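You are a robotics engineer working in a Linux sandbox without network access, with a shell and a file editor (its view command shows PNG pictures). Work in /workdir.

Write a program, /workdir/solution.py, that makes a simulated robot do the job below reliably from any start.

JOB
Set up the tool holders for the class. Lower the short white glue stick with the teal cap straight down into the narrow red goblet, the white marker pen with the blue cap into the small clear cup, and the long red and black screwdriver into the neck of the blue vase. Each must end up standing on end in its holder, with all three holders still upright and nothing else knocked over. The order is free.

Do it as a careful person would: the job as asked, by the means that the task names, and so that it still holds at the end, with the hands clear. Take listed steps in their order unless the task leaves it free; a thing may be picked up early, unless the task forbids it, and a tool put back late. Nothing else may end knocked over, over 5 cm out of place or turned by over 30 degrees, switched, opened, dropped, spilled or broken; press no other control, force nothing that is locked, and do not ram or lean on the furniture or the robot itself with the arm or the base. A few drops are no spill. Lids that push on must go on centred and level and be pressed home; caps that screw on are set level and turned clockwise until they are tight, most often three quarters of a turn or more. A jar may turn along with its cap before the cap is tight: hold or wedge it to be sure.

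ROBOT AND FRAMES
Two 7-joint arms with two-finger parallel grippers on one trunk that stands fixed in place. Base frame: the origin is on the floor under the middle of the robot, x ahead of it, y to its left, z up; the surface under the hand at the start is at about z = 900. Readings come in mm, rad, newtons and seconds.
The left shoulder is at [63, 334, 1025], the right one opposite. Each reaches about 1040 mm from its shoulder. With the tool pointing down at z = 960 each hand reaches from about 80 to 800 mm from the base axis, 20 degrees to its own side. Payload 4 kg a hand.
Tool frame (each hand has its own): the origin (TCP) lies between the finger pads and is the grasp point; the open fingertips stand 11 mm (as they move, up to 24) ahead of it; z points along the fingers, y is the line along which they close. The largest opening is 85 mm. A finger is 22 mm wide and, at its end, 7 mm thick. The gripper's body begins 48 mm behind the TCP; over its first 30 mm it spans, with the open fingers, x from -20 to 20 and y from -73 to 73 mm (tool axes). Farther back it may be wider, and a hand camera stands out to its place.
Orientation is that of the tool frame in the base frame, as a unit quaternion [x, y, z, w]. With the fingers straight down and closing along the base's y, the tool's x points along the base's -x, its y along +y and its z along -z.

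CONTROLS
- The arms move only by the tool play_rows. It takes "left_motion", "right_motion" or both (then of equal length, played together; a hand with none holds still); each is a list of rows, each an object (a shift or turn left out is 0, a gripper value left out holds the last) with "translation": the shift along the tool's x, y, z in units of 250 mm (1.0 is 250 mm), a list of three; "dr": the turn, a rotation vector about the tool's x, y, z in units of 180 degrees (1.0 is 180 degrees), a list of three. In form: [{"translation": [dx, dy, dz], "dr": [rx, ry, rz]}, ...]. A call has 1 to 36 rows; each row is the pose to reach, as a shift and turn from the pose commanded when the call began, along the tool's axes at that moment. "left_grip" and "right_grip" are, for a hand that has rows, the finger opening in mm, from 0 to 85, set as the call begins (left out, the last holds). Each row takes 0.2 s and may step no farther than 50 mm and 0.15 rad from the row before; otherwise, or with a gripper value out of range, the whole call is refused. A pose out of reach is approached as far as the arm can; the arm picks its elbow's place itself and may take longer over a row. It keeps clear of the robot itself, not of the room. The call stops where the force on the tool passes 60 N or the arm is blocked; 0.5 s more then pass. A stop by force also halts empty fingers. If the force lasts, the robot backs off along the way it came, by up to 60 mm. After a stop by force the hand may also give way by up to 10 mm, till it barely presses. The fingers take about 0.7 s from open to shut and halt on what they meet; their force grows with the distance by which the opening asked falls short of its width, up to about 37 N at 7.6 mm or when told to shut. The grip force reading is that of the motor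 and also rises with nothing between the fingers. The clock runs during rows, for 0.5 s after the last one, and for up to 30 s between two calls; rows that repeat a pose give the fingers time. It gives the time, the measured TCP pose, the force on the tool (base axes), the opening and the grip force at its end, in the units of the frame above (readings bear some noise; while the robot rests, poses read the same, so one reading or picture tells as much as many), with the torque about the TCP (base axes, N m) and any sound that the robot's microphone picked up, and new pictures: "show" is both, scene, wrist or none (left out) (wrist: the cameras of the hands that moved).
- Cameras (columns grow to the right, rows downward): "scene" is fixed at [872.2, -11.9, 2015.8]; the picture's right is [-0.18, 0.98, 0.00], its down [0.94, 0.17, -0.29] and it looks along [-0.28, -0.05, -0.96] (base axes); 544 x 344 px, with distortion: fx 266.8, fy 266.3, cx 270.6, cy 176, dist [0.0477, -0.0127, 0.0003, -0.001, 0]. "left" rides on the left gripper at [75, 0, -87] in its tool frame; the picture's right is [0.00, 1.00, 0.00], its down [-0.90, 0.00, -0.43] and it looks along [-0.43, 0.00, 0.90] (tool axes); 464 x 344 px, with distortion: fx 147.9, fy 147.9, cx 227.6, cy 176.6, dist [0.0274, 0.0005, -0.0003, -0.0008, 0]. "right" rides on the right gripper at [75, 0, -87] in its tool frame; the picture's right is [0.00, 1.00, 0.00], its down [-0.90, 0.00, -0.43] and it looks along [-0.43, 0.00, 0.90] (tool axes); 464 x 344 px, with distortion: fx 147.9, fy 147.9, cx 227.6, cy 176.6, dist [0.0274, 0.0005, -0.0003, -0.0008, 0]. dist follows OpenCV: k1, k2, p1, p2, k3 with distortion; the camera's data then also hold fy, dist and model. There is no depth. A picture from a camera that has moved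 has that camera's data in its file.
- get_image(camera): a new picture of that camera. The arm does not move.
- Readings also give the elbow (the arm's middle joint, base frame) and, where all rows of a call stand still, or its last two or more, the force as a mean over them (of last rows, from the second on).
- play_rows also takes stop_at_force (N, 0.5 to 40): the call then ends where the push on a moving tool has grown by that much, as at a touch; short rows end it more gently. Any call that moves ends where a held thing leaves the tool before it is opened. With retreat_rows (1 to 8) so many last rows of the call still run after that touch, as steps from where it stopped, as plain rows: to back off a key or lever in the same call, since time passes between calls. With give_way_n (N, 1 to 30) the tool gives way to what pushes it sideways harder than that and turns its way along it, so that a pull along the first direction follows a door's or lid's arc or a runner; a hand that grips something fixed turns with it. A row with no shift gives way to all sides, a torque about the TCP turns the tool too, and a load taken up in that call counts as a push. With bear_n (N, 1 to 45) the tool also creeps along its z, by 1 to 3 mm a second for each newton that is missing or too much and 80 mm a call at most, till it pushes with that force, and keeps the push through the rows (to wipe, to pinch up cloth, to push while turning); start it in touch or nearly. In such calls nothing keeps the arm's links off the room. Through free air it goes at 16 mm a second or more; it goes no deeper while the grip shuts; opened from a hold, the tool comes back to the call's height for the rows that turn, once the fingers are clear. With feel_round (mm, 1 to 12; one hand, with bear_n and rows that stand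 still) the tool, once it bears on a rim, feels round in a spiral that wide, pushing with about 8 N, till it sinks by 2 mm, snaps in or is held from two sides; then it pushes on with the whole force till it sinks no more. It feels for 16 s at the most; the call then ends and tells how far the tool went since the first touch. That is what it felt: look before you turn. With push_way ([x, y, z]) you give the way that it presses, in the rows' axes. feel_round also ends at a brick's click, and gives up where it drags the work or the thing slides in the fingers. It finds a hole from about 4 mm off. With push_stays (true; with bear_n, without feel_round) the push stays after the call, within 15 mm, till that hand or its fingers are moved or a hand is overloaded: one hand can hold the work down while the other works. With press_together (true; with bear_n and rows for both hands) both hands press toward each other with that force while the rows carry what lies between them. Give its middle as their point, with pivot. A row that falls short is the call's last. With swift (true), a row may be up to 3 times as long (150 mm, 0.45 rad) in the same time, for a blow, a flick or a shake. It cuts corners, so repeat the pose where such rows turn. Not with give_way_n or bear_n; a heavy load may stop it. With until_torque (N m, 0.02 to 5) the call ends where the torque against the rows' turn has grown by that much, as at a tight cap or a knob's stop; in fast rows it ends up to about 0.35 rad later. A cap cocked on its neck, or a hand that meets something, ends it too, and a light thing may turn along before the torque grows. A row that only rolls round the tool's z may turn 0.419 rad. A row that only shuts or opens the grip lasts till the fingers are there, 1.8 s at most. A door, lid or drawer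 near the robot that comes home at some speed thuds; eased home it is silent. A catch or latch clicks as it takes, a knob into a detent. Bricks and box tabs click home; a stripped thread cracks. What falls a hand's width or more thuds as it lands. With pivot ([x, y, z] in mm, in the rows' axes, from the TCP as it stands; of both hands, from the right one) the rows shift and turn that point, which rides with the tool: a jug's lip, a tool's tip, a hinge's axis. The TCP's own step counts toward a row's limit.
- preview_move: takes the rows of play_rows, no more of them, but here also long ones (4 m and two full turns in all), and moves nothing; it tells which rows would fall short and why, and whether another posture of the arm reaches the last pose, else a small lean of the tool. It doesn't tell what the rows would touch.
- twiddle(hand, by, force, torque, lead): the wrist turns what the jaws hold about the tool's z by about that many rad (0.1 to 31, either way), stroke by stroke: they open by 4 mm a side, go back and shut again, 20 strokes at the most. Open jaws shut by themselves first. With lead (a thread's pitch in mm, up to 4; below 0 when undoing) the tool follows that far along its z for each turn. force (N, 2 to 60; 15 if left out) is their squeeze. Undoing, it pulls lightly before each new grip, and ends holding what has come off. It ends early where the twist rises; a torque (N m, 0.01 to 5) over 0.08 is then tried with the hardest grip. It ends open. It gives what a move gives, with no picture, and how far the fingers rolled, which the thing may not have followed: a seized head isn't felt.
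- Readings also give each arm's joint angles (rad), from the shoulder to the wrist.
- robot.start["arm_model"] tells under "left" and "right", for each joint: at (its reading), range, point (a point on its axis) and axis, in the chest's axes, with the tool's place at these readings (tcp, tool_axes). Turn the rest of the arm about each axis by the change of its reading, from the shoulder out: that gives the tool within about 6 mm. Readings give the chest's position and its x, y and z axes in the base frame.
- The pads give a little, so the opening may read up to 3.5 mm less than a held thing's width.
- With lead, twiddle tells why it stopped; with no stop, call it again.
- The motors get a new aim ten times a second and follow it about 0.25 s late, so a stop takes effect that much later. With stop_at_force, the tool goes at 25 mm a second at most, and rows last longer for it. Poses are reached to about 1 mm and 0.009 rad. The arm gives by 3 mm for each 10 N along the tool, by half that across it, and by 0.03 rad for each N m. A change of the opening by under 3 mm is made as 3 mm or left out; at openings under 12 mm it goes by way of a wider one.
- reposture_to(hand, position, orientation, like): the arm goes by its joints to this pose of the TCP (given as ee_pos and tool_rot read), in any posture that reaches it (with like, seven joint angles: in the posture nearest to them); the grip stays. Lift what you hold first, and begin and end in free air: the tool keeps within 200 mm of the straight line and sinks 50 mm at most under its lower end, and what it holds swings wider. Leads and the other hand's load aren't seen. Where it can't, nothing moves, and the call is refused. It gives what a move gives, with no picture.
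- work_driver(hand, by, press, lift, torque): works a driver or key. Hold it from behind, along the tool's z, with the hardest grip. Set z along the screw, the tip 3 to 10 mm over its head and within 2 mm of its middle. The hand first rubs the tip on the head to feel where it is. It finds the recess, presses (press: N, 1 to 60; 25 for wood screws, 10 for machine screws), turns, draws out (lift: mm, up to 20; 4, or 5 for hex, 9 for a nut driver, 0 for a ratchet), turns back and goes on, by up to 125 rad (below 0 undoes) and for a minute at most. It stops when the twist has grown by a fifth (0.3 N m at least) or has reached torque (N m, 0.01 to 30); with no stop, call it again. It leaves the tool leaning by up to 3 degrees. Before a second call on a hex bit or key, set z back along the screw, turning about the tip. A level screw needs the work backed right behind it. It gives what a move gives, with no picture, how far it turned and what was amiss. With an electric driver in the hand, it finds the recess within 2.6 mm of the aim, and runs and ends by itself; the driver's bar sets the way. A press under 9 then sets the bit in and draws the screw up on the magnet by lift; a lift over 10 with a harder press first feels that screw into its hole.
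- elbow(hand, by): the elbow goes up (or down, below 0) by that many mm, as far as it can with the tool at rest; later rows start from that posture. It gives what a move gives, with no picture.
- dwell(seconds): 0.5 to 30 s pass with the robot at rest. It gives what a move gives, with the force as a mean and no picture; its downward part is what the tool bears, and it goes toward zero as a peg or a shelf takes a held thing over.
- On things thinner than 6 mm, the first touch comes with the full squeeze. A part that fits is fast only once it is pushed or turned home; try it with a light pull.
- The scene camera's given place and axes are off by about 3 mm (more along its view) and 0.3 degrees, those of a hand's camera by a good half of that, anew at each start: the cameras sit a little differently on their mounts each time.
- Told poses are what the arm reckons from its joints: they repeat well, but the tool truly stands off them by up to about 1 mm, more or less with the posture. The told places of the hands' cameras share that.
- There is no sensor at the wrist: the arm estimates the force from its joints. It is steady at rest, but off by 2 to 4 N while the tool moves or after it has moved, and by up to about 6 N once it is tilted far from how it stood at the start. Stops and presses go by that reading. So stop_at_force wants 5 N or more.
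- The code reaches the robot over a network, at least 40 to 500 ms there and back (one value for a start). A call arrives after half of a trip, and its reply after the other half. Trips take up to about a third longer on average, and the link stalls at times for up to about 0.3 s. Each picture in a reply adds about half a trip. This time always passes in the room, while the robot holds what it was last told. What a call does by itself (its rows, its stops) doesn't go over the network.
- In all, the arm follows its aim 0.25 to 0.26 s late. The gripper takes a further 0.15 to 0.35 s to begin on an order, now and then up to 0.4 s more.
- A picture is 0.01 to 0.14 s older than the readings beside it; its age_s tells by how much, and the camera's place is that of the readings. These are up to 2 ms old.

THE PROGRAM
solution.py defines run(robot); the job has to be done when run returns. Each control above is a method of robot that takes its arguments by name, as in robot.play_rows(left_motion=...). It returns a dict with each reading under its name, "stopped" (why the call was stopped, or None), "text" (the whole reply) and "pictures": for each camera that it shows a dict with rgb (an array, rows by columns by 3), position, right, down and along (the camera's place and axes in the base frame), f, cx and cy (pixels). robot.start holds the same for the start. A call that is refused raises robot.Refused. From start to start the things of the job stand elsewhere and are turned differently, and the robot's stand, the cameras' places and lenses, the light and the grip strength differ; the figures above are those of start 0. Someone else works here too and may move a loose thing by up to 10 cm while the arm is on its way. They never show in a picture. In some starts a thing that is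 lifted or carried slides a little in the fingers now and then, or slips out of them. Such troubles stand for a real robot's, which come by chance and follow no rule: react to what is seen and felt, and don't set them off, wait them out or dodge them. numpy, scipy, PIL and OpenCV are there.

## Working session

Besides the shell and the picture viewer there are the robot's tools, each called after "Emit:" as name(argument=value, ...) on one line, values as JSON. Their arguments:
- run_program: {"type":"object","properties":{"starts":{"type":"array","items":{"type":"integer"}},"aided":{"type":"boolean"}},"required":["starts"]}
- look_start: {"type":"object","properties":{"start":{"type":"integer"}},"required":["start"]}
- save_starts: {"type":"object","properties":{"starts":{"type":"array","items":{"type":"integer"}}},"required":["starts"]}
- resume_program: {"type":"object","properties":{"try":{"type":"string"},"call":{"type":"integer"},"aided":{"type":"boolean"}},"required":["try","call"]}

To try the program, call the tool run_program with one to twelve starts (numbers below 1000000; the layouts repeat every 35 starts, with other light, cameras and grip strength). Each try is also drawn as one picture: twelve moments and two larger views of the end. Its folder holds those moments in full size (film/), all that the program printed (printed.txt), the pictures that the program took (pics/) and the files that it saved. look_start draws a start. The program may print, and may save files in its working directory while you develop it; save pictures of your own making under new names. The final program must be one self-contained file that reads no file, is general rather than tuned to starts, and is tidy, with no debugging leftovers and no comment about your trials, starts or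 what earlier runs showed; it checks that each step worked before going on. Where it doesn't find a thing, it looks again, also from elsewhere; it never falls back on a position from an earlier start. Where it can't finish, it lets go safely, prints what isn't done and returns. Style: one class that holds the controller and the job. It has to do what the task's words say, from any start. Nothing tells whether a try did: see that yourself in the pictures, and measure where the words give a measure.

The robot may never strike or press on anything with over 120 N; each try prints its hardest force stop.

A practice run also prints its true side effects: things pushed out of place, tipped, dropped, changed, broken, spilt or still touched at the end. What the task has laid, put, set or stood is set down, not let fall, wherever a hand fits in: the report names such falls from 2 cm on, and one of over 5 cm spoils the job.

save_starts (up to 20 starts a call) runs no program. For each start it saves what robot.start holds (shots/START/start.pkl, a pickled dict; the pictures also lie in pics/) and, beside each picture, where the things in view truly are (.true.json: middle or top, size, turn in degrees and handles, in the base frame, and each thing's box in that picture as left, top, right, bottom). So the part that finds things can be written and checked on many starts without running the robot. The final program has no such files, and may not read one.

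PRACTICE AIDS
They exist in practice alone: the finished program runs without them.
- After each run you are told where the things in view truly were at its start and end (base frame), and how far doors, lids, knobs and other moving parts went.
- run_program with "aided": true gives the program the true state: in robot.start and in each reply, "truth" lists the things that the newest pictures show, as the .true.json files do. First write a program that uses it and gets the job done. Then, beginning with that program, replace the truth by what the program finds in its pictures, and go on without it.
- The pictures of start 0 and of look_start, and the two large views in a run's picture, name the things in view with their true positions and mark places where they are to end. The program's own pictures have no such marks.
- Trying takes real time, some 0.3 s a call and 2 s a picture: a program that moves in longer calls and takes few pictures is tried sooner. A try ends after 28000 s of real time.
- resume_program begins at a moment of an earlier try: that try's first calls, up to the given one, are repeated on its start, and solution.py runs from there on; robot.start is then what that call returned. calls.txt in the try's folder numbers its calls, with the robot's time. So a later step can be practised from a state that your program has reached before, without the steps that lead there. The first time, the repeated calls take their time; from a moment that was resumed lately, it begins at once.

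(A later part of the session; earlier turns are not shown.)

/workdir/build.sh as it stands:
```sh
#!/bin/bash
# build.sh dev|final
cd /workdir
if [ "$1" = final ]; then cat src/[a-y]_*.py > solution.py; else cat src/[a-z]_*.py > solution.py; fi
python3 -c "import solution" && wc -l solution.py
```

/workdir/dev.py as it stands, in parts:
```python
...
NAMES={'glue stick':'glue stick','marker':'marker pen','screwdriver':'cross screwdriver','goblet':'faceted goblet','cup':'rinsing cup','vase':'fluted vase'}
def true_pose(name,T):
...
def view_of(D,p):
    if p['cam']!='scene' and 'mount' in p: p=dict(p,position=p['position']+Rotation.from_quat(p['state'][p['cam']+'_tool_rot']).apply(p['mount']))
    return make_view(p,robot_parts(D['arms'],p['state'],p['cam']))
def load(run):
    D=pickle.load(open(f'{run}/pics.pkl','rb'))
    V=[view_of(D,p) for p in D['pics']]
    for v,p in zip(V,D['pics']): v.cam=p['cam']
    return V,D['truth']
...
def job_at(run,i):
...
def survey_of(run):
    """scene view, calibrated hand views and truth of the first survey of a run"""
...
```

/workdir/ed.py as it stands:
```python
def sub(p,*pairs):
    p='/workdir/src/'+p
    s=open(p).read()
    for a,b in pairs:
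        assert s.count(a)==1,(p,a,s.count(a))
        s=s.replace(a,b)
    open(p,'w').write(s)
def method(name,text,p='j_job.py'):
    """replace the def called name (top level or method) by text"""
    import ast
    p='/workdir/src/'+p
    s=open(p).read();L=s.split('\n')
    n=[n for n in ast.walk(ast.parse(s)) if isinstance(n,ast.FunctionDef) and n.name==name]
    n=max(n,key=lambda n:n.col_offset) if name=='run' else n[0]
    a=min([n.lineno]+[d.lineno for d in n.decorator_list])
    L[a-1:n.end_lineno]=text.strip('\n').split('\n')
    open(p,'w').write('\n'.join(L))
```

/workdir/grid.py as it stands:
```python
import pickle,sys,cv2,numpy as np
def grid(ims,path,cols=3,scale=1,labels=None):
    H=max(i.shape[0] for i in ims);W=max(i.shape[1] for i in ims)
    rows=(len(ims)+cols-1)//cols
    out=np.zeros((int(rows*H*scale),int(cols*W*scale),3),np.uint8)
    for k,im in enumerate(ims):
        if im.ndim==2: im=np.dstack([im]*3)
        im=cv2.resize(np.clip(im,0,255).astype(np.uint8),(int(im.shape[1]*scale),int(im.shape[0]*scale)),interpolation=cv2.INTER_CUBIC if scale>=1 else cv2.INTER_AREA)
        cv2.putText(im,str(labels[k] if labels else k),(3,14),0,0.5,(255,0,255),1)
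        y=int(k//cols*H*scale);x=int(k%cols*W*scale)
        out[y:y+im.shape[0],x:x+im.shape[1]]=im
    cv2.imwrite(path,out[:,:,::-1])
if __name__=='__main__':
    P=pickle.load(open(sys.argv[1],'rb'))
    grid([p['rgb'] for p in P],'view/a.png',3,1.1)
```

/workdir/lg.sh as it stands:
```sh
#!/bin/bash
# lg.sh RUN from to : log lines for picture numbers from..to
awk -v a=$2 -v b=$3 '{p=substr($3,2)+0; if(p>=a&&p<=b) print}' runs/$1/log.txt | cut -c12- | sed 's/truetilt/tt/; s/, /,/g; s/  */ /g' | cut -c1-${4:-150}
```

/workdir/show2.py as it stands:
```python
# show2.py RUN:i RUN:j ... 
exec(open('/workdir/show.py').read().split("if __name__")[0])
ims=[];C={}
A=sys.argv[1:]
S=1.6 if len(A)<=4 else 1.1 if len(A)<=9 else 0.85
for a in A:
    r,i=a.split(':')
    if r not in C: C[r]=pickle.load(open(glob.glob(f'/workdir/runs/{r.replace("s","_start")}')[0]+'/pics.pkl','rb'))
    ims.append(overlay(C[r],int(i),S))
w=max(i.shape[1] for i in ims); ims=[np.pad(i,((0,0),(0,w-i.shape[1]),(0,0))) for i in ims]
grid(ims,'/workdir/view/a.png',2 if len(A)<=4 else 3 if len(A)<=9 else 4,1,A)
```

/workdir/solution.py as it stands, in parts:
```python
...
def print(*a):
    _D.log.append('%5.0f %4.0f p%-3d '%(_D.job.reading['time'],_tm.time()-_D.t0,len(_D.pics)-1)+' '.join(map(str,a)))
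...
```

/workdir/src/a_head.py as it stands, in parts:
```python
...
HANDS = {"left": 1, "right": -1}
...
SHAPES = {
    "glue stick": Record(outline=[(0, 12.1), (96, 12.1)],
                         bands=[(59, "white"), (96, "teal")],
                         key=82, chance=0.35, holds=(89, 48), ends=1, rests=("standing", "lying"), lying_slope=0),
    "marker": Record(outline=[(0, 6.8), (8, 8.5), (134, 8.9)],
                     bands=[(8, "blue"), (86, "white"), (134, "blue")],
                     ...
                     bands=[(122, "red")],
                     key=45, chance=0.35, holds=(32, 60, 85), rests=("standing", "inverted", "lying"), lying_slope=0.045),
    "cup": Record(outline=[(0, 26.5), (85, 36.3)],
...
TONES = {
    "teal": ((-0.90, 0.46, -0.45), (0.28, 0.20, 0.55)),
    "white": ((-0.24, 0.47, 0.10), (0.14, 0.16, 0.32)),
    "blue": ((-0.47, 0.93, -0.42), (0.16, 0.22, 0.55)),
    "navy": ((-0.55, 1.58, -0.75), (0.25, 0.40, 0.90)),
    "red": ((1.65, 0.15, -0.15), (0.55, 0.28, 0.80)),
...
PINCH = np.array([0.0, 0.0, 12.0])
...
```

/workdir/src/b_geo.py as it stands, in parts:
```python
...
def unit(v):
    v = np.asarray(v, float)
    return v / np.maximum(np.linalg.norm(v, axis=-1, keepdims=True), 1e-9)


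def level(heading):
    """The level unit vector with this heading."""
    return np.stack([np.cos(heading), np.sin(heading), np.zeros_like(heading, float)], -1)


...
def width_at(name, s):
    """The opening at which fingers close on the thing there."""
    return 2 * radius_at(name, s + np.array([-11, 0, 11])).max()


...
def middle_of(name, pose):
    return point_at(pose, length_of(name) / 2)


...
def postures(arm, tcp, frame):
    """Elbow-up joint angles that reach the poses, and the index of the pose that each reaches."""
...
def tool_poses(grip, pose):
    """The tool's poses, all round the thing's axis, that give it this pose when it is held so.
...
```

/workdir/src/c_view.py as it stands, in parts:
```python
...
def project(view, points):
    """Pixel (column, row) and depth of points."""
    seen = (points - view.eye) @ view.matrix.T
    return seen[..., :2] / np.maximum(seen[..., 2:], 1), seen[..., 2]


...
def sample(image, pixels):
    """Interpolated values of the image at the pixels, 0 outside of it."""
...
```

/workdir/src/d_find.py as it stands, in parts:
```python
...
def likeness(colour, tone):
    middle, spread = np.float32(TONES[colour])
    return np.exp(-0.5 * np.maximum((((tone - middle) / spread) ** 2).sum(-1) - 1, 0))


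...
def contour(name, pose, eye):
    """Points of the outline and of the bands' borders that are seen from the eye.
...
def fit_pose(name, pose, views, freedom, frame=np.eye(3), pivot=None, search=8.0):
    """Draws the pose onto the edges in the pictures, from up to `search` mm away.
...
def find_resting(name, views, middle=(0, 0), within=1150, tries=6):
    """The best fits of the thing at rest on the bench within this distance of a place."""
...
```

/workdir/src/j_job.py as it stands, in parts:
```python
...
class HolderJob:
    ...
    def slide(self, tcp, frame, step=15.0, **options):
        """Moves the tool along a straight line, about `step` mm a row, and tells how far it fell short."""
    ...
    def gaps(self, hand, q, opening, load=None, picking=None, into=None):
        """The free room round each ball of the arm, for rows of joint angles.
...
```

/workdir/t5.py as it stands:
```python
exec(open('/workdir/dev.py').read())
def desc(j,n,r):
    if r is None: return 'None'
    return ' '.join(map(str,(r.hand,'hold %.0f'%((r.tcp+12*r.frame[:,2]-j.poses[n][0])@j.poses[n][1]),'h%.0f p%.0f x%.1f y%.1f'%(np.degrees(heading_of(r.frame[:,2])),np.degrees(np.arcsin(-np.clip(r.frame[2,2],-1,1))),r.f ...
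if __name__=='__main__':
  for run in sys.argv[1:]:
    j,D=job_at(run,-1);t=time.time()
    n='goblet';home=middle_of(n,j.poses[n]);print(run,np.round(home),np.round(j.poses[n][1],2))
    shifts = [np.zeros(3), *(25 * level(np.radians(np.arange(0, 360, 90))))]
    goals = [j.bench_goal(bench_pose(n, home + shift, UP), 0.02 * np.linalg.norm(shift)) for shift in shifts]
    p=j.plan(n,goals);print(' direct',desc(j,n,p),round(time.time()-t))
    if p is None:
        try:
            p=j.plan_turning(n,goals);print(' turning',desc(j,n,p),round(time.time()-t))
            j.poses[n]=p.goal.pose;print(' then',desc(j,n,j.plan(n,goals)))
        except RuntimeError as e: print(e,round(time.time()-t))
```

View /workdir/view/a.png

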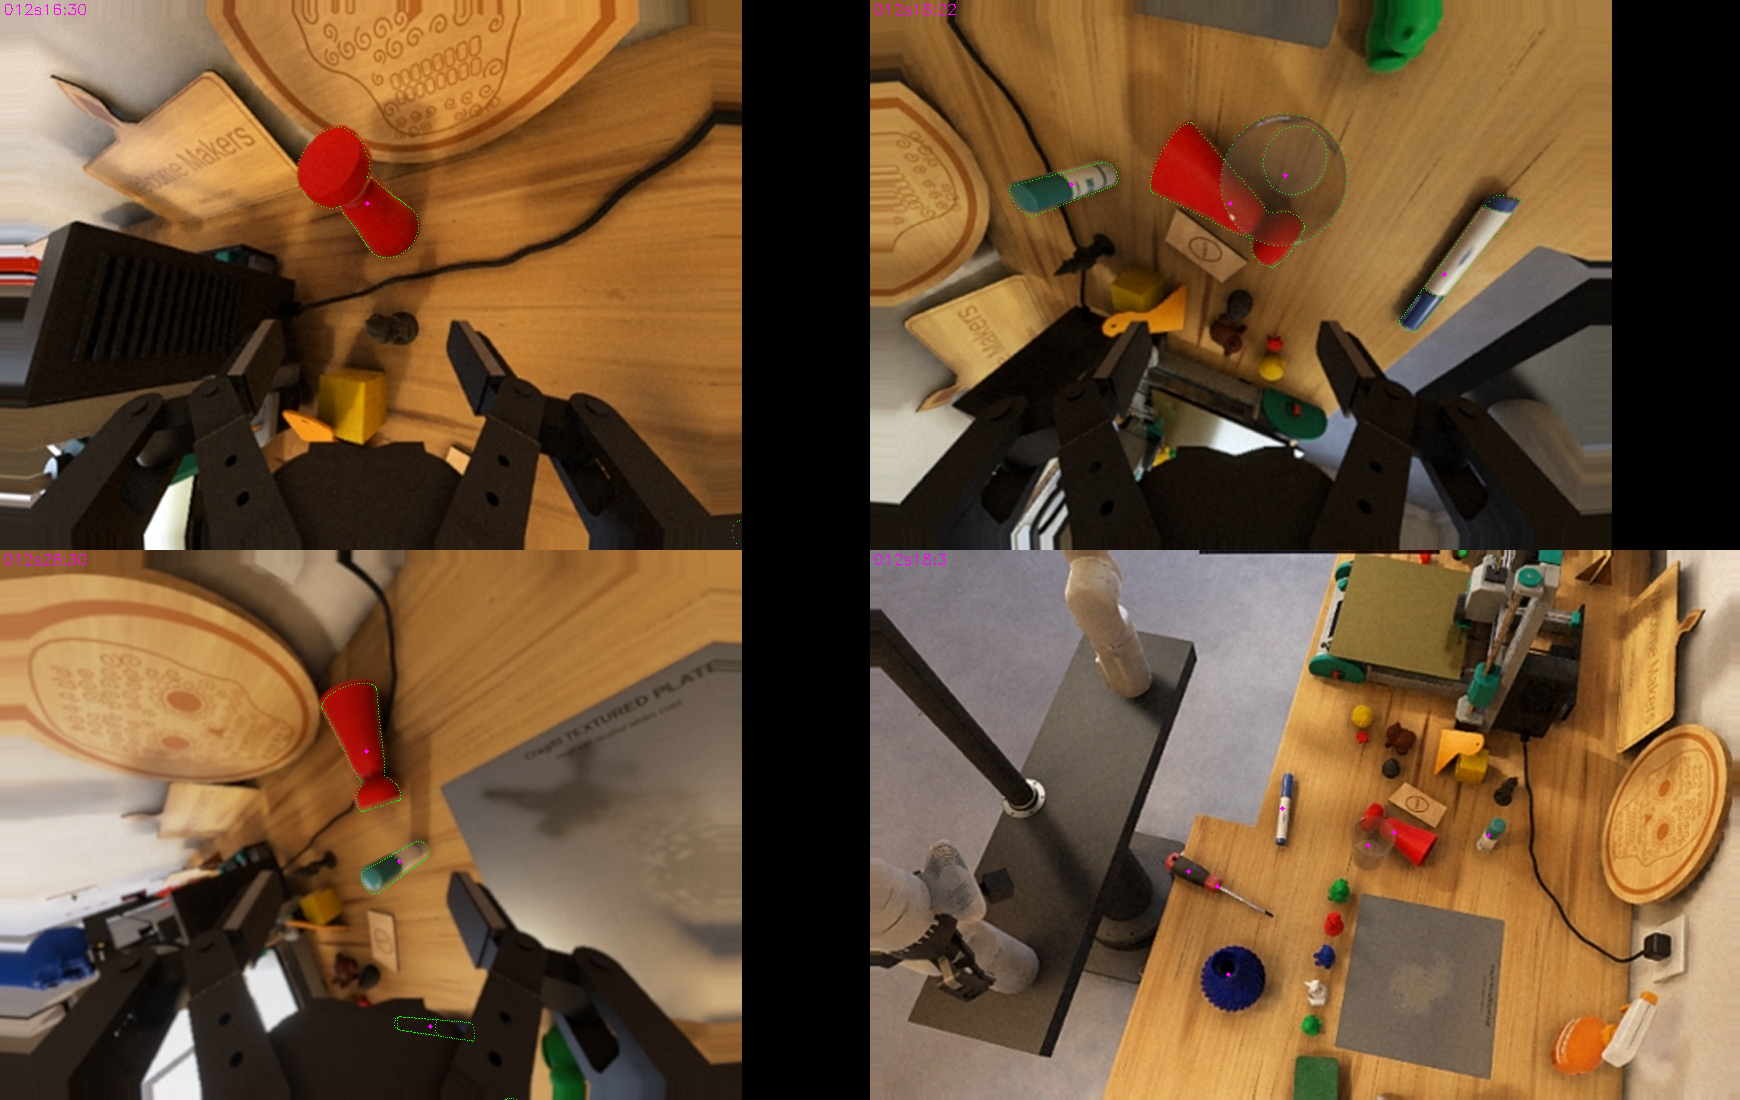

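```bash
cd /workdir && python3 - <<'E'
from ed import *
sub('a_head.py',('holds=(32, 60, 85)','holds=(32, 60, 82, 104)'))
sub('j_job.py',('*(25 * level(np.radians(np.arange(0, 360, 90))))','*(30 * level(np.radians(np.arange(0, 360, 60))))'))
E
sed -i 's/25 \* level(np.radians(np.arange(0, 360, 90)))/30 * level(np.radians(np.arange(0, 360, 60)))/' t5.py; timeout 550 python3 t5.py 012_start18; ./build.sh dev
```

```text
012_start18 [690.  22. 931.] [ 0.93 -0.36  0.04]
 direct None 2
there is no way to take the goblet and bring it to its place 243
1449 solution.py
```

Emit:
run_program(starts=[16], aided=true)

```text
start 16: the program ran to its end; ended at 847 s after 427 calls; force stops 0; side effects: goblet was pushed out of place; picture: runs/013_start16/film.png
truly, at the start (base frame, mm): marker pen middle [389.0, -78.0, 909.0], turned -100.0 degrees; rinsing cup middle [492.0, 129.0, 943.0], turned -81.0 degrees; glue stick middle [711.0, -58.0, 948.0], turned 97.0 degrees; faceted goblet middle [922.0, 160.0, 961.0], turned 33.0 degrees; cross screwdriver middle [313.0, -109.0, 915.0], turned 87.0 degrees; fluted vase middle [355.0, -490.0, 977.0], turned 25.0 degrees; large printer power switch middle [470.0, 317.0, 926.0], slid to 0.0 (shut 0.0, open 9.0); gnome figurine middle [572.0, -155.0, 937.0], turned -105.0 degrees; cracked printed ball middle [538.0, 245.0, 917.0], turned 109.0 degrees; small toad figurine middle [547.0, 206.0, 909.0], turned 26.0 degrees; owl figurine middle [568.0, -101.0, 930.0], turned -80.0 degrees; penguin figurine middle [569.0, -211.0, 927.0], turned -70.0 degrees; fox figurine middle [567.0, -271.0, 925.0], turned -100.0 degrees; cracked beehive figurine middle [610.0, 150.0, 922.0], turned 52.0 degrees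; large printer heat button middle [432.0, 381.0, 924.0], slid to -0.0 (shut 0.0, open 2.0); toad figurine middle [614.0, 217.0, 920.0], turned -105.0 degrees
truly, at the end (base frame, mm): marker pen middle [489.0, 127.0, 972.0], turned 70.0 degrees; rinsing cup middle [492.0, 129.0, 943.0], turned -81.0 degrees; glue stick middle [898.0, 130.0, 989.0], turned 96.0 degrees; faceted goblet middle [897.0, 131.0, 961.0], turned 20.0 degrees; cross screwdriver middle [340.0, -491.0, 1036.0], turned 11.0 degrees; fluted vase middle [337.0, -494.0, 977.0], turned 34.0 degrees; large printer power switch middle [470.0, 317.0, 926.0], slid to 0.0 (shut 0.0, open 9.0); model dial middle [440.0, 526.0, 936.0], turned to 0.0 degrees (shut -45.0, open 45.0); gold build plate middle [574.0, 443.0, 982.0], turned -90.0 degrees; print bed middle [575.0, 443.0, 975.0], slid to 0.0 (shut 0.0, open 210.0); cracked printed ball middle [538.0, 245.0, 917.0], turned 109.0 degrees
truly, parts that move: large printer power switch slides from 0 (shut) to 9 (open) mm: 0 at the start, 0 to 0 on the way, 0 at the end; large printer heat button slides from 0 (shut) to 2 (open) mm: -0 at the start, -0 to -0 on the way, -0 at the end; print bed slides from 0 (shut) to 210 (open) mm: 0 at the start, 0 to 0 on the way, 0 at the end; model dial turns from -45 (shut) to 45 (open) degrees: 0 at the start, 0 to 0 on the way, 0 at the end; print button slides from 0 (shut) to 2 (open) mm: -0 at the start, -0 to -0 on the way, -0 at the end; print head slides from -110 (shut) to 115 (open) mm: 0 at the start, 0 to 0 on the way, 0 at the end; small spray bottle trigger turns from 0 (shut) to 20 (open) degrees: -0 at the start, -0 to -0 on the way, -0 at the end; kitchen scale tare button slides from 0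 (shut) to 2 (open) mm: -0 at the start, -0 to -0 on the way, -0 at the end
  630  617 p80  Setback: the screwdriver slipped out of the fingers
  692  672 p87  Setback: the screwdriver slipped out of the fingers
```

```bash
cd /workdir && ./lg.sh 013_start16 33 50 130| grep -v "stays.*False\|plan goblet.*bench \[[89]" | awk '!/plan glue/' | head -40; echo; ./lg.sh 013_start16 77 110 130 | grep -v "plan\|stowedfit 0.0\|spot.*True 1 0.[5-9]\|stays screwdriver True"
```

```text
p33 spot goblet True 2 0.79/2.0 at [922,160,962] tilt 180 ERR [-0.5,0.2,1.2] tt 180
p33 plan goblet None
p33 plan goblet left hold 60 h24 p20 x0.9 bench [625,-29,926] cost 11.2
p34 stays goblet True 0.55/0.8 at [923,161,962] tilt 180 ERR [0.9,0.6,1.2] tt 180 moved 1.4
p35 stays goblet True 0.51/0.7 at [920,160,963] tilt 180 ERR [-1.7,-0.3,2.0] tt 180 moved 1.6
p35 grip 45.6 42.7
p35 !! play_rows stopped in row 5 (left hand): the held thing left the tool; the comman [] [0.4,2.7,0.8] 35.6
p35 slide [912,156,1038] off [-0.4,0.7,-15.7] rot 0.002 F [0.4,2.7,0.8] q [0.45,1.03,-0.03,0.91,1.45,0.83,-1.76]
p36 held 0.79/0.27 at [917,159,994] tilt 165 ERR [-7.5,-2.3,4.5] tt 172 moved 28.6 w 35.6
p36 carry [[853,126,1089],[794,96,1105],[735,66,1102],[676,36,1080],[618,6,1008]] dq 2.0
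p37 held 0.51/0.26 at [626,37,998] tilt 85 ERR [-3.8,-2.0,4.0] tt 84 moved 6.9 w 34.8
p39 held 0.63/0.26 at [626,32,982] tilt 86 ERR [-3.0,-0.8,2.6] tt 87 moved 3.8 w 34.8
p39 slide [615,3,944] off [0.2,-1.1,2.6] rot 0.004 F [0.8,2.3,5.1] q [0.44,0.67,-0.49,1.52,1.11,0.87,0.08]
p39 slide [615,2,1016] off [0.9,1.2,-3.2] rot 0.009 F [-0.6,2.2,-0.7] q [0.41,0.6,-0.55,1.42,0.99,0.98,0.25]
p40 spot goblet True 1 0.84/1.0 at [638,31,930] tilt 87 ERR [0.6,0.2,-1.1] tt 84
p41 spot goblet True 2 0.81/2.0 at [637,31,930] tilt 87 ERR [0.2,-0.2,-0.8] tt 84
p42 stays goblet True 0.83/0.9 at [637,31,931] tilt 87 ERR [0.4,0.3,-0.3] tt 84 moved 1.1
p43 stays goblet True 0.76/0.7 at [638,31,930] tilt 87 ERR [0.6,-0.2,-0.8] tt 84 moved 0.9
p43 grip 47.5 43.1
p44 held 0.75/0.43 at [637,30,1001] tilt 87 ERR [0.5,0.3,-0.1] tt 84 moved 1.5 w 47.5
p44 carry [[724,67,1057],[810,99,1065],[897,131,1036]] dq 0.8
p45 held 0.61/0.37 at [910,137,1042] tilt 2 ERR [-1.6,0.2,1.8] tt 2 moved 13.1 w 41.6
p47 held 0.63/0.36 at [907,135,1015] tilt 1 ERR [-0.9,0.1,0.7] tt 1 moved 2.2 w 41.6
p47 slide [892,128,956] off [-0.1,-0.7,5.8] rot 0.006 F [0.2,1.4,4.4] q [0.66,1.09,0.45,0.9,0.79,0.65,1.63]
p47 slide [891,128,1031] off [-0.3,0.2,-4.5] rot 0.009 F [-0.9,1.8,-0.5] q [0.63,1.01,0.39,0.84,0.77,0.74,1.76]
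p47 advanced glue stick False
p48 spot goblet True 1 0.75/1.0 at [896,132,961] tilt 0 ERR [-1.0,0.7,0.2] tt 0
p49 spot goblet True 2 0.78/2.0 at [896,131,961] tilt 0 ERR [-1.1,0.4,0.4] tt 0
p49 stowedfit 0.03/0.73 at [910,151,996] tilt 10 ERR [199.3,208.6,48.1] tt 0
p50 spot glue stick True 1 0.71/1.0 at [711,-59,948] tilt 0 ERR [0.2,-1.4,-0.2] tt 0

p77 spot screwdriver True 2 0.72/2.0 at [313,-113,915] tilt 90 ERR [-0.1,-3.9,-0.1] tt 0
p79 grip 33.5 42.0
p79 !! play_rows stopped in row 6 (right hand): the held thing left the tool; the comma [] [-0.6,-0.5,-2.7] 14.9
p79 slide [310,-185,996] off [-0.3,-0.6,-2.0] rot 0.003 F [-0.6,-0.5,-2.7] q [-1.07,0.23,-0.8,2.32,-0.81,1.06,2.34]
p80 held 0.11/0.73 at [314,-114,998] tilt 103 ERR [5.5,-0.6,82.6] tt 0 moved 36.6 w 14.9
p80 carry [[378,-252,1093],[399,-325,1164],[398,-401,1224],[349,-482,1255]] dq 1.0
p80 grip 0.0 34.7
p80 Setback: the screwdriver slipped out of the fingers
p81 spot vase True 1 0.47/1.0 0.35/1.0 0.47/1.0 0.29/1.0 at [356,-490,977] tilt 0 ERR [1.0,-0.2,0.1] tt 0
p82 spot vase True 2 0.42/2.0 0.42/2.0 0.26/2.0 0.26/2.0 at [355,-491,977] tilt 0 ERR [0.2,-0.7,0.5] tt 0
p83 stays screwdriver False 0.05/1.0 at [372,-202,916] tilt 90 ERR [64.4,-89.1,1.3] tt 0 moved 28.5
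p83 spot screwdriver False 1 0.05/1.0 0.46/1.0 0.36/1.0 at [374,-188,916] tilt 90 ERR [65.5,-75.3,1.3] tt 0
p83 spot screwdriver True 1 0.05/1.0 0.36/1.0 0.61/1.0 at [309,-117,916] tilt 90 ERR [1.4,-3.9,1.2] tt 0
p84 spot screwdriver True 2 0.68/2.0 at [310,-117,916] tilt 90 ERR [1.7,-3.8,1.4] tt 0
p86 grip 34.0 42.3
p87 held 0.35/0.79 at [309,-117,986] tilt 93 ERR [0.6,-3.9,1.2] tt 0 moved 5.4 w 34.0
p87 carry [[376,-251,1093],[398,-322,1164],[399,-397,1222],[352,-479,1253]] dq 1.3
p87 !! reposture_to stopped (right hand): the held thing left the tool; the commanded pose ['heard: thud'] [-1.1,0.3,-0.9] 0.0
p87 grip 0.0 17.0
p87 Setback: the screwdriver slipped out of the fingers
p88 stays screwdriver False 0.04/1.0 at [394,-332,916] tilt 90 ERR [4.0,39.6,4.3] tt 101 moved 10.9
p88 spot screwdriver False 1 0.03/1.0 at [394,-336,916] tilt 90 ERR [4.0,36.1,4.3] tt 101
p88 spot vase True 1 0.23/1.0 0.38/1.0 0.57/1.0 0.10/1.0 at [337,-495,977] tilt 0 ERR [0.6,-0.5,0.5] tt 0
p89 stays screwdriver False 0.03/0.9 at [395,-333,916] tilt 90 ERR [4.9,38.7,4.3] tt 101 moved 7.7
p89 spot screwdriver True 1 0.03/0.9 0.67/0.9 at [388,-375,916] tilt 90 ERR [-2.3,-3.0,4.1] tt 101
p89 spot vase True 2 0.49/2.0 0.49/2.0 0.29/2.0 0.29/2.0 at [336,-494,978] tilt 0 ERR [0.1,0.1,0.5] tt 0
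p91 spot screwdriver True 2 0.61/2.0 0.62/2.0 0.30/2.0 at [387,-376,915] tilt 90 ERR [-3.0,-4.1,2.7] tt 101
p93 grip 29.7 43.0
p94 held 0.52/0.59 at [386,-376,980] tilt 83 ERR [-3.3,-4.4,-2.1] tt 100 moved 17.2 w 29.7
p94 carry [[430,-392,1003],[464,-355,1003]] dq 0.5
p95 held 0.64/0.58 at [423,-319,989] tilt 92 ERR [0.6,-5.7,-0.4] tt 101 moved 4.5 w 29.7
p97 held 0.66/0.58 at [423,-318,970] tilt 89 ERR [0.7,-6.2,-1.1] tt 101 moved 1.3 w 29.7
p99 spot screwdriver True 2 0.71/2.0 at [421,-316,915] tilt 90 ERR [-0.1,-5.0,3.3] tt 101
p101 grip 30.0 42.4
p102 held 0.62/0.77 at [423,-315,979] tilt 84 ERR [0.6,-4.9,-0.2] tt 99 moved 15.8 w 29.7
p102 carry [[401,-355,1099],[356,-375,1171],[326,-413,1230],[324,-489,1262]] dq 1.4
p103 held 0.43/0.79 at [333,-493,1183] tilt 4 ERR [-4.1,-3.1,3.8] tt 87 moved 10.5 w 29.7
p103 stays vase True 0.55/0.9 at [334,-495,978] tilt 0 ERR [-2.1,-1.2,0.7] tt 0 moved 2.6
p105 held 0.49/0.79 at [336,-495,1166] tilt 0 ERR [-4.8,-2.3,3.4] tt 85 moved 1.0 w 29.7
p105 stays vase True 0.43/0.9 at [341,-498,978] tilt 0 ERR [5.4,-4.3,0.5] tt 0 moved 6.9
p105 stays vase True 0.50/0.8 at [334,-495,978] tilt 0 ERR [-2.0,-1.1,0.7] tt 0 moved 2.4
p106 stays vase True 0.50/0.9 at [335,-496,978] tilt 0 ERR [-1.2,-2.0,0.7] tt 0 moved 2.4
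p106 slide [321,-488,1115] off [0.4,0.5,3.1] rot 0.009 F [-1.6,-1.5,3.4] q [0.43,-0.67,0.44,2.2,0.62,0.96,2.52]
p106 slide [322,-488,1188] off [0.7,-0.1,-3.0] rot 0.000 F [-0.1,-2.2,-1.3] q [0.46,-0.65,0.39,1.98,0.57,1.16,2.59]
p106 advanced screwdriver False
p107 spot vase True 1 0.48/0.8 0.48/0.8 0.42/0.6 0.15/0.9 at [335,-496,977] tilt 0 ERR [-1.7,-1.7,-0.5] tt 0
p108 spot vase True 2 0.41/1.6 0.41/1.6 0.29/1.6 0.29/1.5 at [336,-495,977] tilt 0 ERR [-1.1,-1.1,-0.1] tt 0
p108 stowedfit 0.34/1.05 at [337,-494,1041] tilt 5 ERR [-2.8,-3.0,5.1] tt 84
p108 advanced screwdriver True
p109 stays goblet True 0.61/0.9 at [900,128,961] tilt 0 ERR [2.9,-3.3,0.1] tt 0 moved 5.0
p109 stays cup True 0.66/0.8 at [494,123,943] tilt 0 ERR [2.3,-5.8,0.3] tt 0 moved 8.2
p109 stays vase True 0.40/0.8 at [342,-498,977] tilt 0 ERR [4.7,-4.2,-0.1] tt 0 moved 6.5
p109 end
```

```bash
cd /workdir
grep -n "left the\|grip.: 0" runs/011_start3/calls.txt | head -8 | cut -c1-160; sed -n 98,106p runs/011_start3/calls.txt | cut -c1-200
```

```text
98 153.2 s get_image
99 155.8 s play_rows
100 157.6 s play_rows
101 158.9 s play_rows
102 161.1 s play_rows
103 162.7 s reposture_to
104 164.2 s reposture_to
105 165.4 s reposture_to
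106 165.5 s get_image
```

```bash
cd /workdir && cat > exp.py <<'E'
import numpy as np
from scipy.spatial.transform import Rotation
def run(robot):
    r=robot.start
    h=min(('left','right'),key=lambda h:r[h+'_width'])
    for i in range(9):
        R=Rotation.from_quat(r[h+'_tool_rot']).as_matrix()
        d=np.array([0,0,8.0 if i else 0])@R/250
        r=robot.play_rows(**{h+'_motion':[{'translation':d.tolist()}]},show='wrist')
        t=np.array(r[h+'_ee_pos'])
        T=[x for x in r['truth'] if x['name'] in('glue stick','marker pen','cross screwdriver')]
        x=min(T,key=lambda x:np.linalg.norm(t-x['centre']))
        print(t.round(),r[h+'_width'],x['name'][:4],x['centre'],x['tilt'],(r['stopped'] or '')[-60:-30])
E
cp exp.py solution.py
```

```text
(no output)
```

Emit:
resume_program(try="011_start3", call=100, aided=true)

```text
start 3: the program ran to its end; ended at 165 s after 9 calls; force stops 0; side effects: glue stick is still touched; picture: runs/014_start3/film.png
truly, at the start (base frame, mm): marker pen middle [728.0, -19.0, 909.0], turned 22.0 degrees; rinsing cup middle [391.0, -45.0, 943.0], turned 179.0 degrees; glue stick middle [738.0, 89.0, 948.0], turned -96.0 degrees; faceted goblet middle [859.0, 11.0, 961.0], turned -82.0 degrees; cross screwdriver middle [410.0, -110.0, 915.0], turned 0.0 degrees; fluted vase middle [376.0, -223.0, 977.0], turned -142.0 degrees; gnome figurine middle [572.0, -155.0, 937.0], turned -105.0 degrees; owl figurine middle [568.0, -101.0, 930.0], turned -80.0 degrees; large printer power switch middle [470.0, 317.0, 926.0], slid to 0.0 (shut 0.0, open 9.0); cracked printed ball middle [538.0, 245.0, 917.0], turned 109.0 degrees; small toad figurine middle [547.0, 206.0, 909.0], turned 26.0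 degrees; penguin figurine middle [569.0, -211.0, 927.0], turned -70.0 degrees; cracked beehive figurine middle [610.0, 150.0, 922.0], turned 52.0 degrees; fox figurine middle [567.0, -271.0, 925.0], turned -100.0 degrees; large printer heat button middle [432.0, 381.0, 924.0], slid to -0.0 (shut 0.0, open 2.0); toad figurine middle [614.0, 217.0, 920.0], turned -105.0 degrees
truly, at the end (base frame, mm): marker pen middle [728.0, -19.0, 909.0], turned 22.0 degrees; rinsing cup middle [391.0, -45.0, 943.0], turned 179.0 degrees; glue stick middle [738.0, 90.0, 994.0], turned -101.0 degrees; faceted goblet middle [859.0, 11.0, 961.0], turned -82.0 degrees; cross screwdriver middle [410.0, -110.0, 915.0], turned 0.0 degrees; fluted vase middle [376.0, -223.0, 977.0], turned -142.0 degrees; olive gnome figurine middle [815.0, 147.0, 939.0], turned -76.0 degrees; printed block middle [747.0, 184.0, 925.0], turned -90.0 degrees; plywood tile middle [668.0, 95.0, 902.0], turned -90.0 degrees; plastic squeegee middle [720.0, 211.0, 946.0], turned -90.0 degrees; cracked beehive figurine middle [610.0, 150.0, 922.0], turned 52.0 degrees; toad figurine middle [614.0, 217.0, 920.0], turned -105.0 degrees; large printer cord middle [922.0, 26.0, 917.0]; small toad figurine middle [547.0, 206.0, 909.0], turned 26.0 degrees; owl figurine middle [568.0, -101.0, 930.0], turned -80.0 degrees; cracked printed ball middle [538.0, 245.0, 917.0], turned 109.0 degrees
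truly, parts that move: large printer power switch slides from 0 (shut) to 9 (open) mm: 0 at the start, 0 to 0 on the way, 0 at the end; large printer heat button slides from 0 (shut) to 2 (open) mm: -0 at the start, -0 to -0 on the way, -0 at the end; print bed slides from 0 (shut) to 210 (open) mm: 0 at the start, 0 to 0 on the way, 0 at the end; model dial turns from -45 (shut) to 45 (open) degrees: 0 at the start, 0 to 0 on the way, 0 at the end; print head slides from -110 (shut) to 115 (open) mm: 0 at the start, 0 to 0 on the way, 0 at the end; small spray bottle trigger turns from 0 (shut) to 20 (open) degrees: -0 at the start, -0 to -0 on the way, -0 at the end
[733.  89. 997.] 24.8 glue [738.0, 89.0, 949.0] 1 
[ 733.   90. 1006.] 24.8 glue [738.0, 89.0, 957.0] 1 
[ 732.   90. 1014.] 24.3 glue [737.0, 90.0, 949.0] 0 
[ 732.   89. 1021.] 24.3 glue [737.0, 89.0, 955.0] 0 
[ 733.   89. 1030.] 24.3 glue [738.0, 90.0, 961.0] 0 
[ 732.   88. 1038.] 24.3 glue [738.0, 89.0, 969.0] 0 
[ 732.   89. 1046.] 24.3 glue [737.0, 90.0, 978.0] 0 
[ 733.   89. 1054.] 24.3 glue [738.0, 90.0, 986.0] 0 
[ 732.   89. 1062.] 24.3 glue [738.0, 90.0, 994.0] 0
```

```bash
cd /workdir && ./build.sh dev
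python3 show2.py 013s16:87 013s16:107 013s16:108 013s16:82
```

```text
1449 solution.py
```

View /workdir/view/a.png

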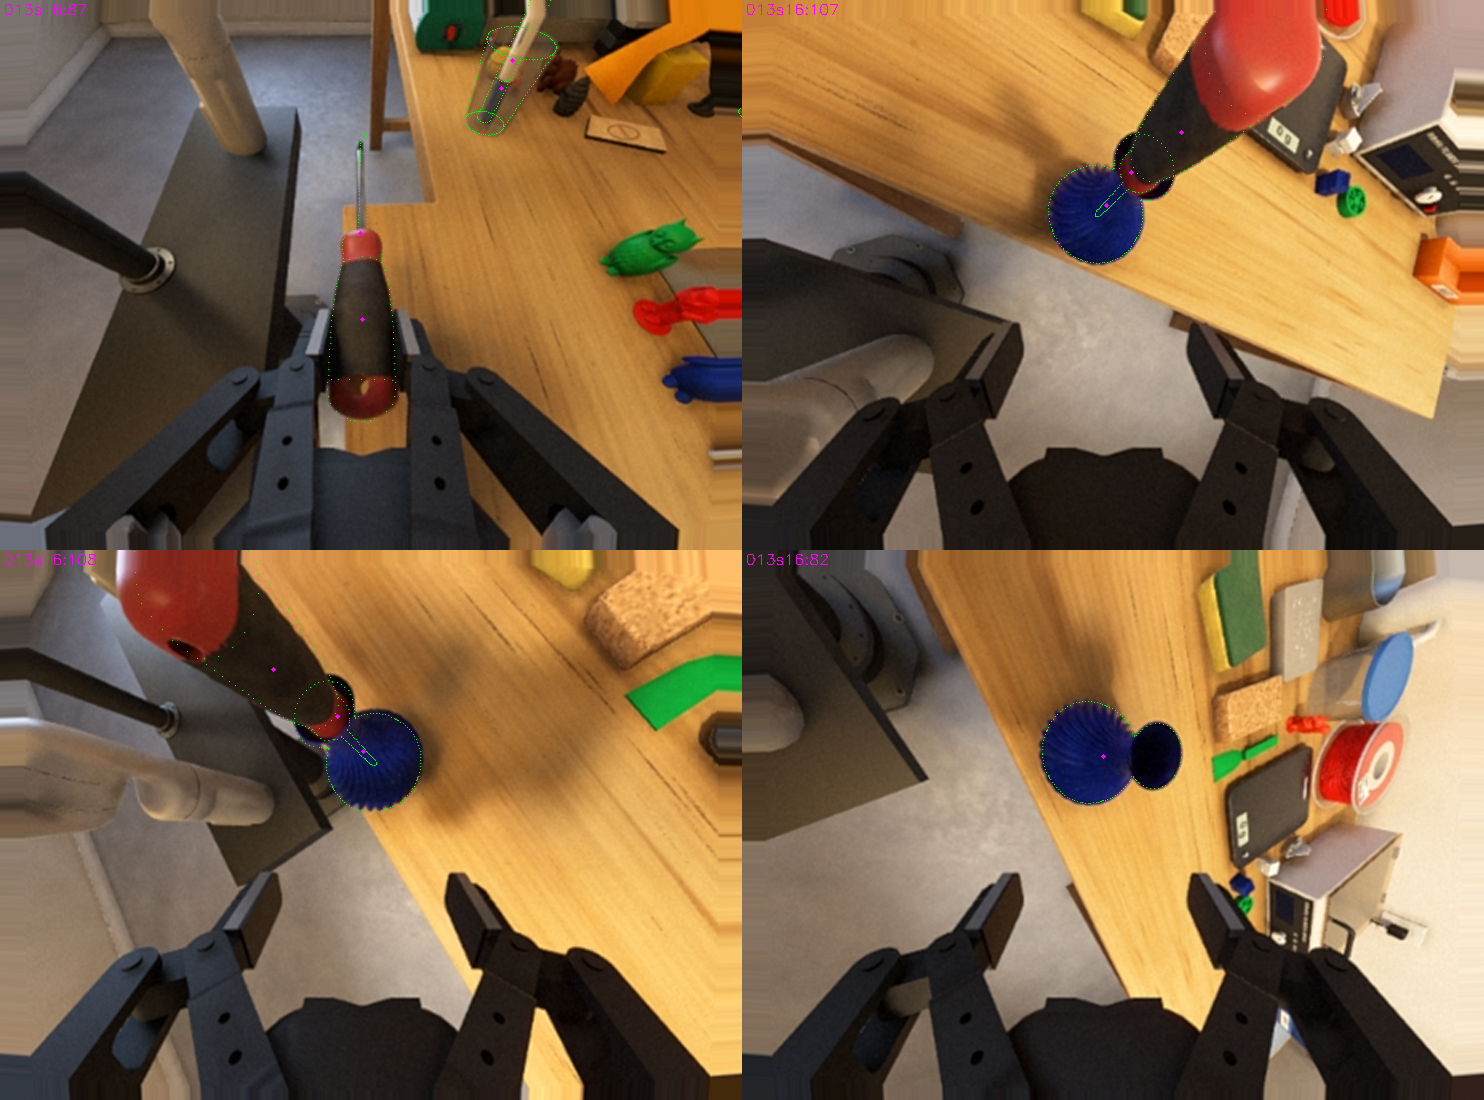

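```bash
cd /workdir && cat > t_tone.py <<'E'
exec(open('/workdir/dev.py').read())
S={c:[] for c in TONES};CASES=[]
for run in sorted(glob.glob('runs/0*')):
    if not os.path.exists(run+'/pics.pkl') or int(run[5:8])<5: continue
    D=pickle.load(open(run+'/pics.pkl','rb'))
    for i,p in enumerate(D['pics']):
        if p['cam']=='scene' or (i>110 and i%4): continue
        v=None
        for n in SHAPES:
            if n=='cup': continue
            T=p.get('T',D['truth'])
            try: pose=true_pose(n,T)
            except Exception: pose=None
            if pose is None or np.linalg.norm(middle_of(n,pose)-p['position'])>380: continue
            if n in('glue stick',) and pose[0][2]>905 and not p.get('load'): continue
            v=v or view_of(D,p)
            f=fit_pose(n,pose,[v],[3,3,2,.01,.01,.03],search=5)
            if f.sighted<0.6 or f.score<0.2: continue
            if n=='vase' and T.get(NAMES['screwdriver'],{'centre':[0,0,0]})['centre'][2]>1000: continue
            pts,along,outw,band=contour(n,f.pose,v.eye)
            px=project(v,pts)[0]
            nm=unit(project(v,pts+along)[0]-px)[:,::-1]*[1,-1];nm*=np.sign((nm*(project(v,pts+outw)[0]-px)).sum(1,keepdims=True))
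            q=px-2*nm;ok=(sample(v.valid,q)>.99)&((pts[:,2]>1053)|(abs(pose[1][2])<.5)|(n!='screwdriver'));t=sample(v.tone,q)
            for b,(_,c) in enumerate(SHAPES[n].bands):
                if c in S: S[c].append(t[ok&(band==b)])
pickle.dump(S,open('/tmp/tones.pkl','wb'))
E
timeout 550 python3 t_tone.py; cat > t_tone2.py <<'E'
exec(open('/workdir/dev.py').read())
S=pickle.load(open('/tmp/tones.pkl','rb'));ims=[]
for a,b in ((1,2),(1,0)):
  for c in S:
    X=np.concatenate(S[c]);im=np.full((250,250,3),255,np.uint8)
    R={0:(-1.5,2.5),1:(-1,2.6),2:(-3,1)};f=lambda x,y:(int((x-R[a][0])/(R[a][1]-R[a][0])*250),int(250-(y-R[b][0])/(R[b][1]-R[b][0])*250))
    for g in range(-3,3): cv2.line(im,f(g,-9),f(g,9),(200,200,200) if g else (120,120,120));cv2.line(im,f(-9,g),f(9,g),(200,200,200) if g else (120,120,120))
    L=likeness(c,X)
    for x,l in list(zip(X,L))[::max(1,len(X)//3000)]: cv2.circle(im,f(x[a],x[b]),0,(0,0,255) if l>.5 else (255,0,0))
    cv2.putText(im,c,(60,15),0,.5,(0,0,0));ims.append(im)
    if b: print(c,len(X),L.mean().round(2),np.percentile([likeness(c,s).mean() for s in S[c] if len(s)>10],[5,25,50]).round(2),'bad',np.percentile(X[L<.4],[25,50,75],axis=0).round(2).tolist())
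grid(ims,'view/a.png',7,1)
E
python3 t_tone2.py | sed 's/\(\.[0-9][0-9]\)[0-9]*/\1/g'
```

```text
teal 4421 0.81 [0.53 0.71 0.82] bad [[-0.55, 0.31, -1.05], [-0.49, 0.34, -0.96], [-0.44, 0.4, -0.77]]
white 12334 0.79 [0.5  0.67 0.78] bad [[-0.47, 0.29, -0.55], [-0.23, 0.34, -0.37], [-0.1, 0.42, -0.26]]
blue 6873 0.81 [0.47 0.76 0.84] bad [[-0.29, 0.55, -1.07], [-0.25, 0.63, -0.71], [-0.2, 0.71, -0.26]]
navy 17293 0.71 [0.42 0.58 0.72] bad [[-0.15, 1.01, -1.35], [-0.1, 1.17, -1.1], [-0.04, 1.3, -0.91]]
red 16858 0.82 [0.63 0.77 0.83] bad [[-0.28, 0.06, -0.42], [0.67, 0.42, -0.22], [0.81, 0.54, 0.04]]
coral 13636 0.73 [0.38 0.61 0.77] bad [[-0.01, 0.33, -1.05], [0.16, 0.48, -0.73], [0.39, 0.59, -0.35]]
black 11232 0.69 [0.34 0.54 0.69] bad [[-0.23, 0.31, -1.62], [-0.04, 0.47, -1.17], [0.1, 0.59, -0.71]]
```

View /workdir/view/a.png

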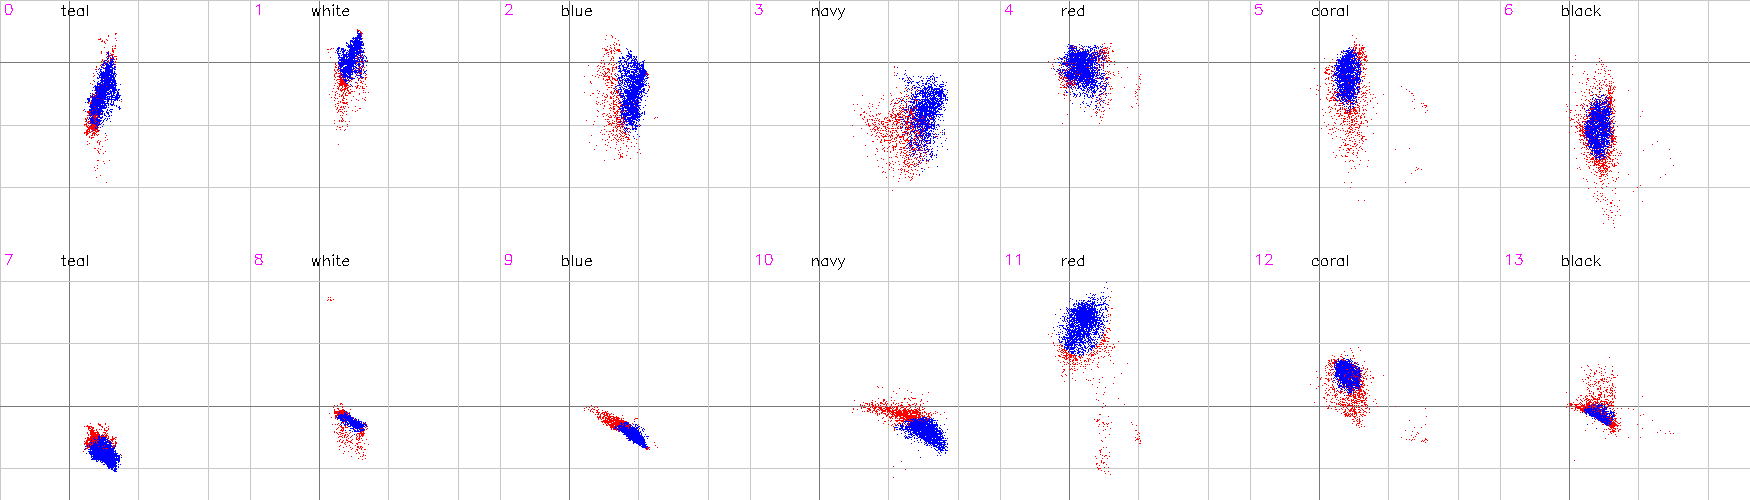

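```bash
cd /workdir && cat > t6.py <<'E'
exec(open('/workdir/dev.py').read())
from multiprocessing import Pool
cv2.setNumThreads(1)
OLD=dict(TONES)
NEW={"teal": ((-0.80, 0.44, -0.52), (0.26, 0.18, 0.55)),
    "white": ((-0.23, 0.46, 0.05), (0.14, 0.16, 0.35)),
    "blue": ((-0.45, 0.89, -0.48), (0.16, 0.22, 0.55)),
    "navy": ((-0.37, 1.44, -0.90), (0.24, 0.36, 0.75)),
    "red": ((1.55, 0.20, -0.10), (0.52, 0.26, 0.70)),
    "coral": ((0.47, 0.40, -0.22), (0.22, 0.16, 0.50)),
    "black": ((-0.14, 0.42, -1.08), (0.14, 0.17, 0.46))}
def one(run):
    S,V,T=survey_of('runs/'+run);out=np.zeros((2,5,2))
    for k,tn in enumerate((OLD,NEW)):
        TONES.update(tn)
        for i,n in enumerate(n for n in SHAPES if n!='cup'):
            for f in find_resting(n,[S]+V[::2]):
                ok=np.linalg.norm(middle_of(n,f.pose)-T[NAMES[n]]['centre'])<15
                out[k,i,1-ok]=max(out[k,i,1-ok],f.score*(f.sighted>1))
    return out
with Pool(2) as p: R=np.array(p.map(one,['011_start1','011_start2','011_start3','012_start16','012_start18','012_start26','006_start71','006_start73','006_start80','006_start84','006_start86','006_start96'],1))
for k in (0,1): print('true mean',R[:,k,:,0].mean(0).round(2),'min',R[:,k,:,0].min(0).round(2),'false max',R[:,k,:,1].max(0).round(2),'least margin',(R[:,k,:,0]-R[:,k,:,1]).min(0).round(2))
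E
OMP_NUM_THREADS=1 OPENBLAS_NUM_THREADS=1 timeout 570 python3 t6.py
```

```text
true mean [0.76 0.75 0.71 0.79 0.63] min [0.67 0.7  0.55 0.69 0.38] false max [0.7  0.   0.5  0.49 0.56] least margin [0.1  0.7  0.17 0.21 0.09]
true mean [0.79 0.71 0.71 0.8  0.77] min [0.7  0.   0.57 0.69 0.6 ] false max [0.69 0.43 0.49 0.48 0.62] least margin [ 0.14 -0.21  0.18  0.22  0.17]
```

```bash
cd /workdir && cat > t7.py <<'E'
exec(open('/workdir/dev.py').read())
j,D=job_at('012_start18',-1);n='goblet';pose=j.poses[n]
for hold in (82,104,112):
  for slant in (60,80,90,100,120,135,150):
    w=width_at(n,hold);best=None
    for sg in (1,-1):
      axis=np.array([sg*np.sin(np.radians(slant)),0,np.cos(np.radians(slant))])
      tcp,frame=tool_poses((PINCH-hold*axis,axis),pose);k=abs(frame[:,2,1])<.45;tcp,frame=tcp[k],frame[k]
      for h in HANDS:
        q,i=postures(j.arms[h],tcp,frame)
        if len(q):
            g=j.gaps(h,q,min(w+22,85),picking=n);b=g.min(1).argmax()
            if best is None or g[b].min()>best[0]: best=(round(g[b].min()),int(g[b].argmin()),round(float(frame[i[b],2,1]),1))
    print(hold,slant,best,end=' | ')
  print()
E
python3 t7.py
```

```text
82 60 (-16, 20, 0.4) | 82 80 (-11, 23, -0.4) | 82 90 (-13, 21, 0.2) | 82 100 (-4, 21, 0.4) | 82 120 None | 82 135 None | 82 150 None | 
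104 60 (-10, 23, -0.4) | 104 80 (5, 23, -0.4) | 104 90 (4, 17, -0.4) | 104 100 (14, 17, 0.4) | 104 120 None | 104 135 None | 104 150 None | 
112 60 (-4, 20, 0.4) | 112 80 (12, 23, -0.4) | 112 90 (9, 17, 0.4) | 112 100 (21, 17, 0.4) | 112 120 None | 112 135 None | 112 150 None | 
```

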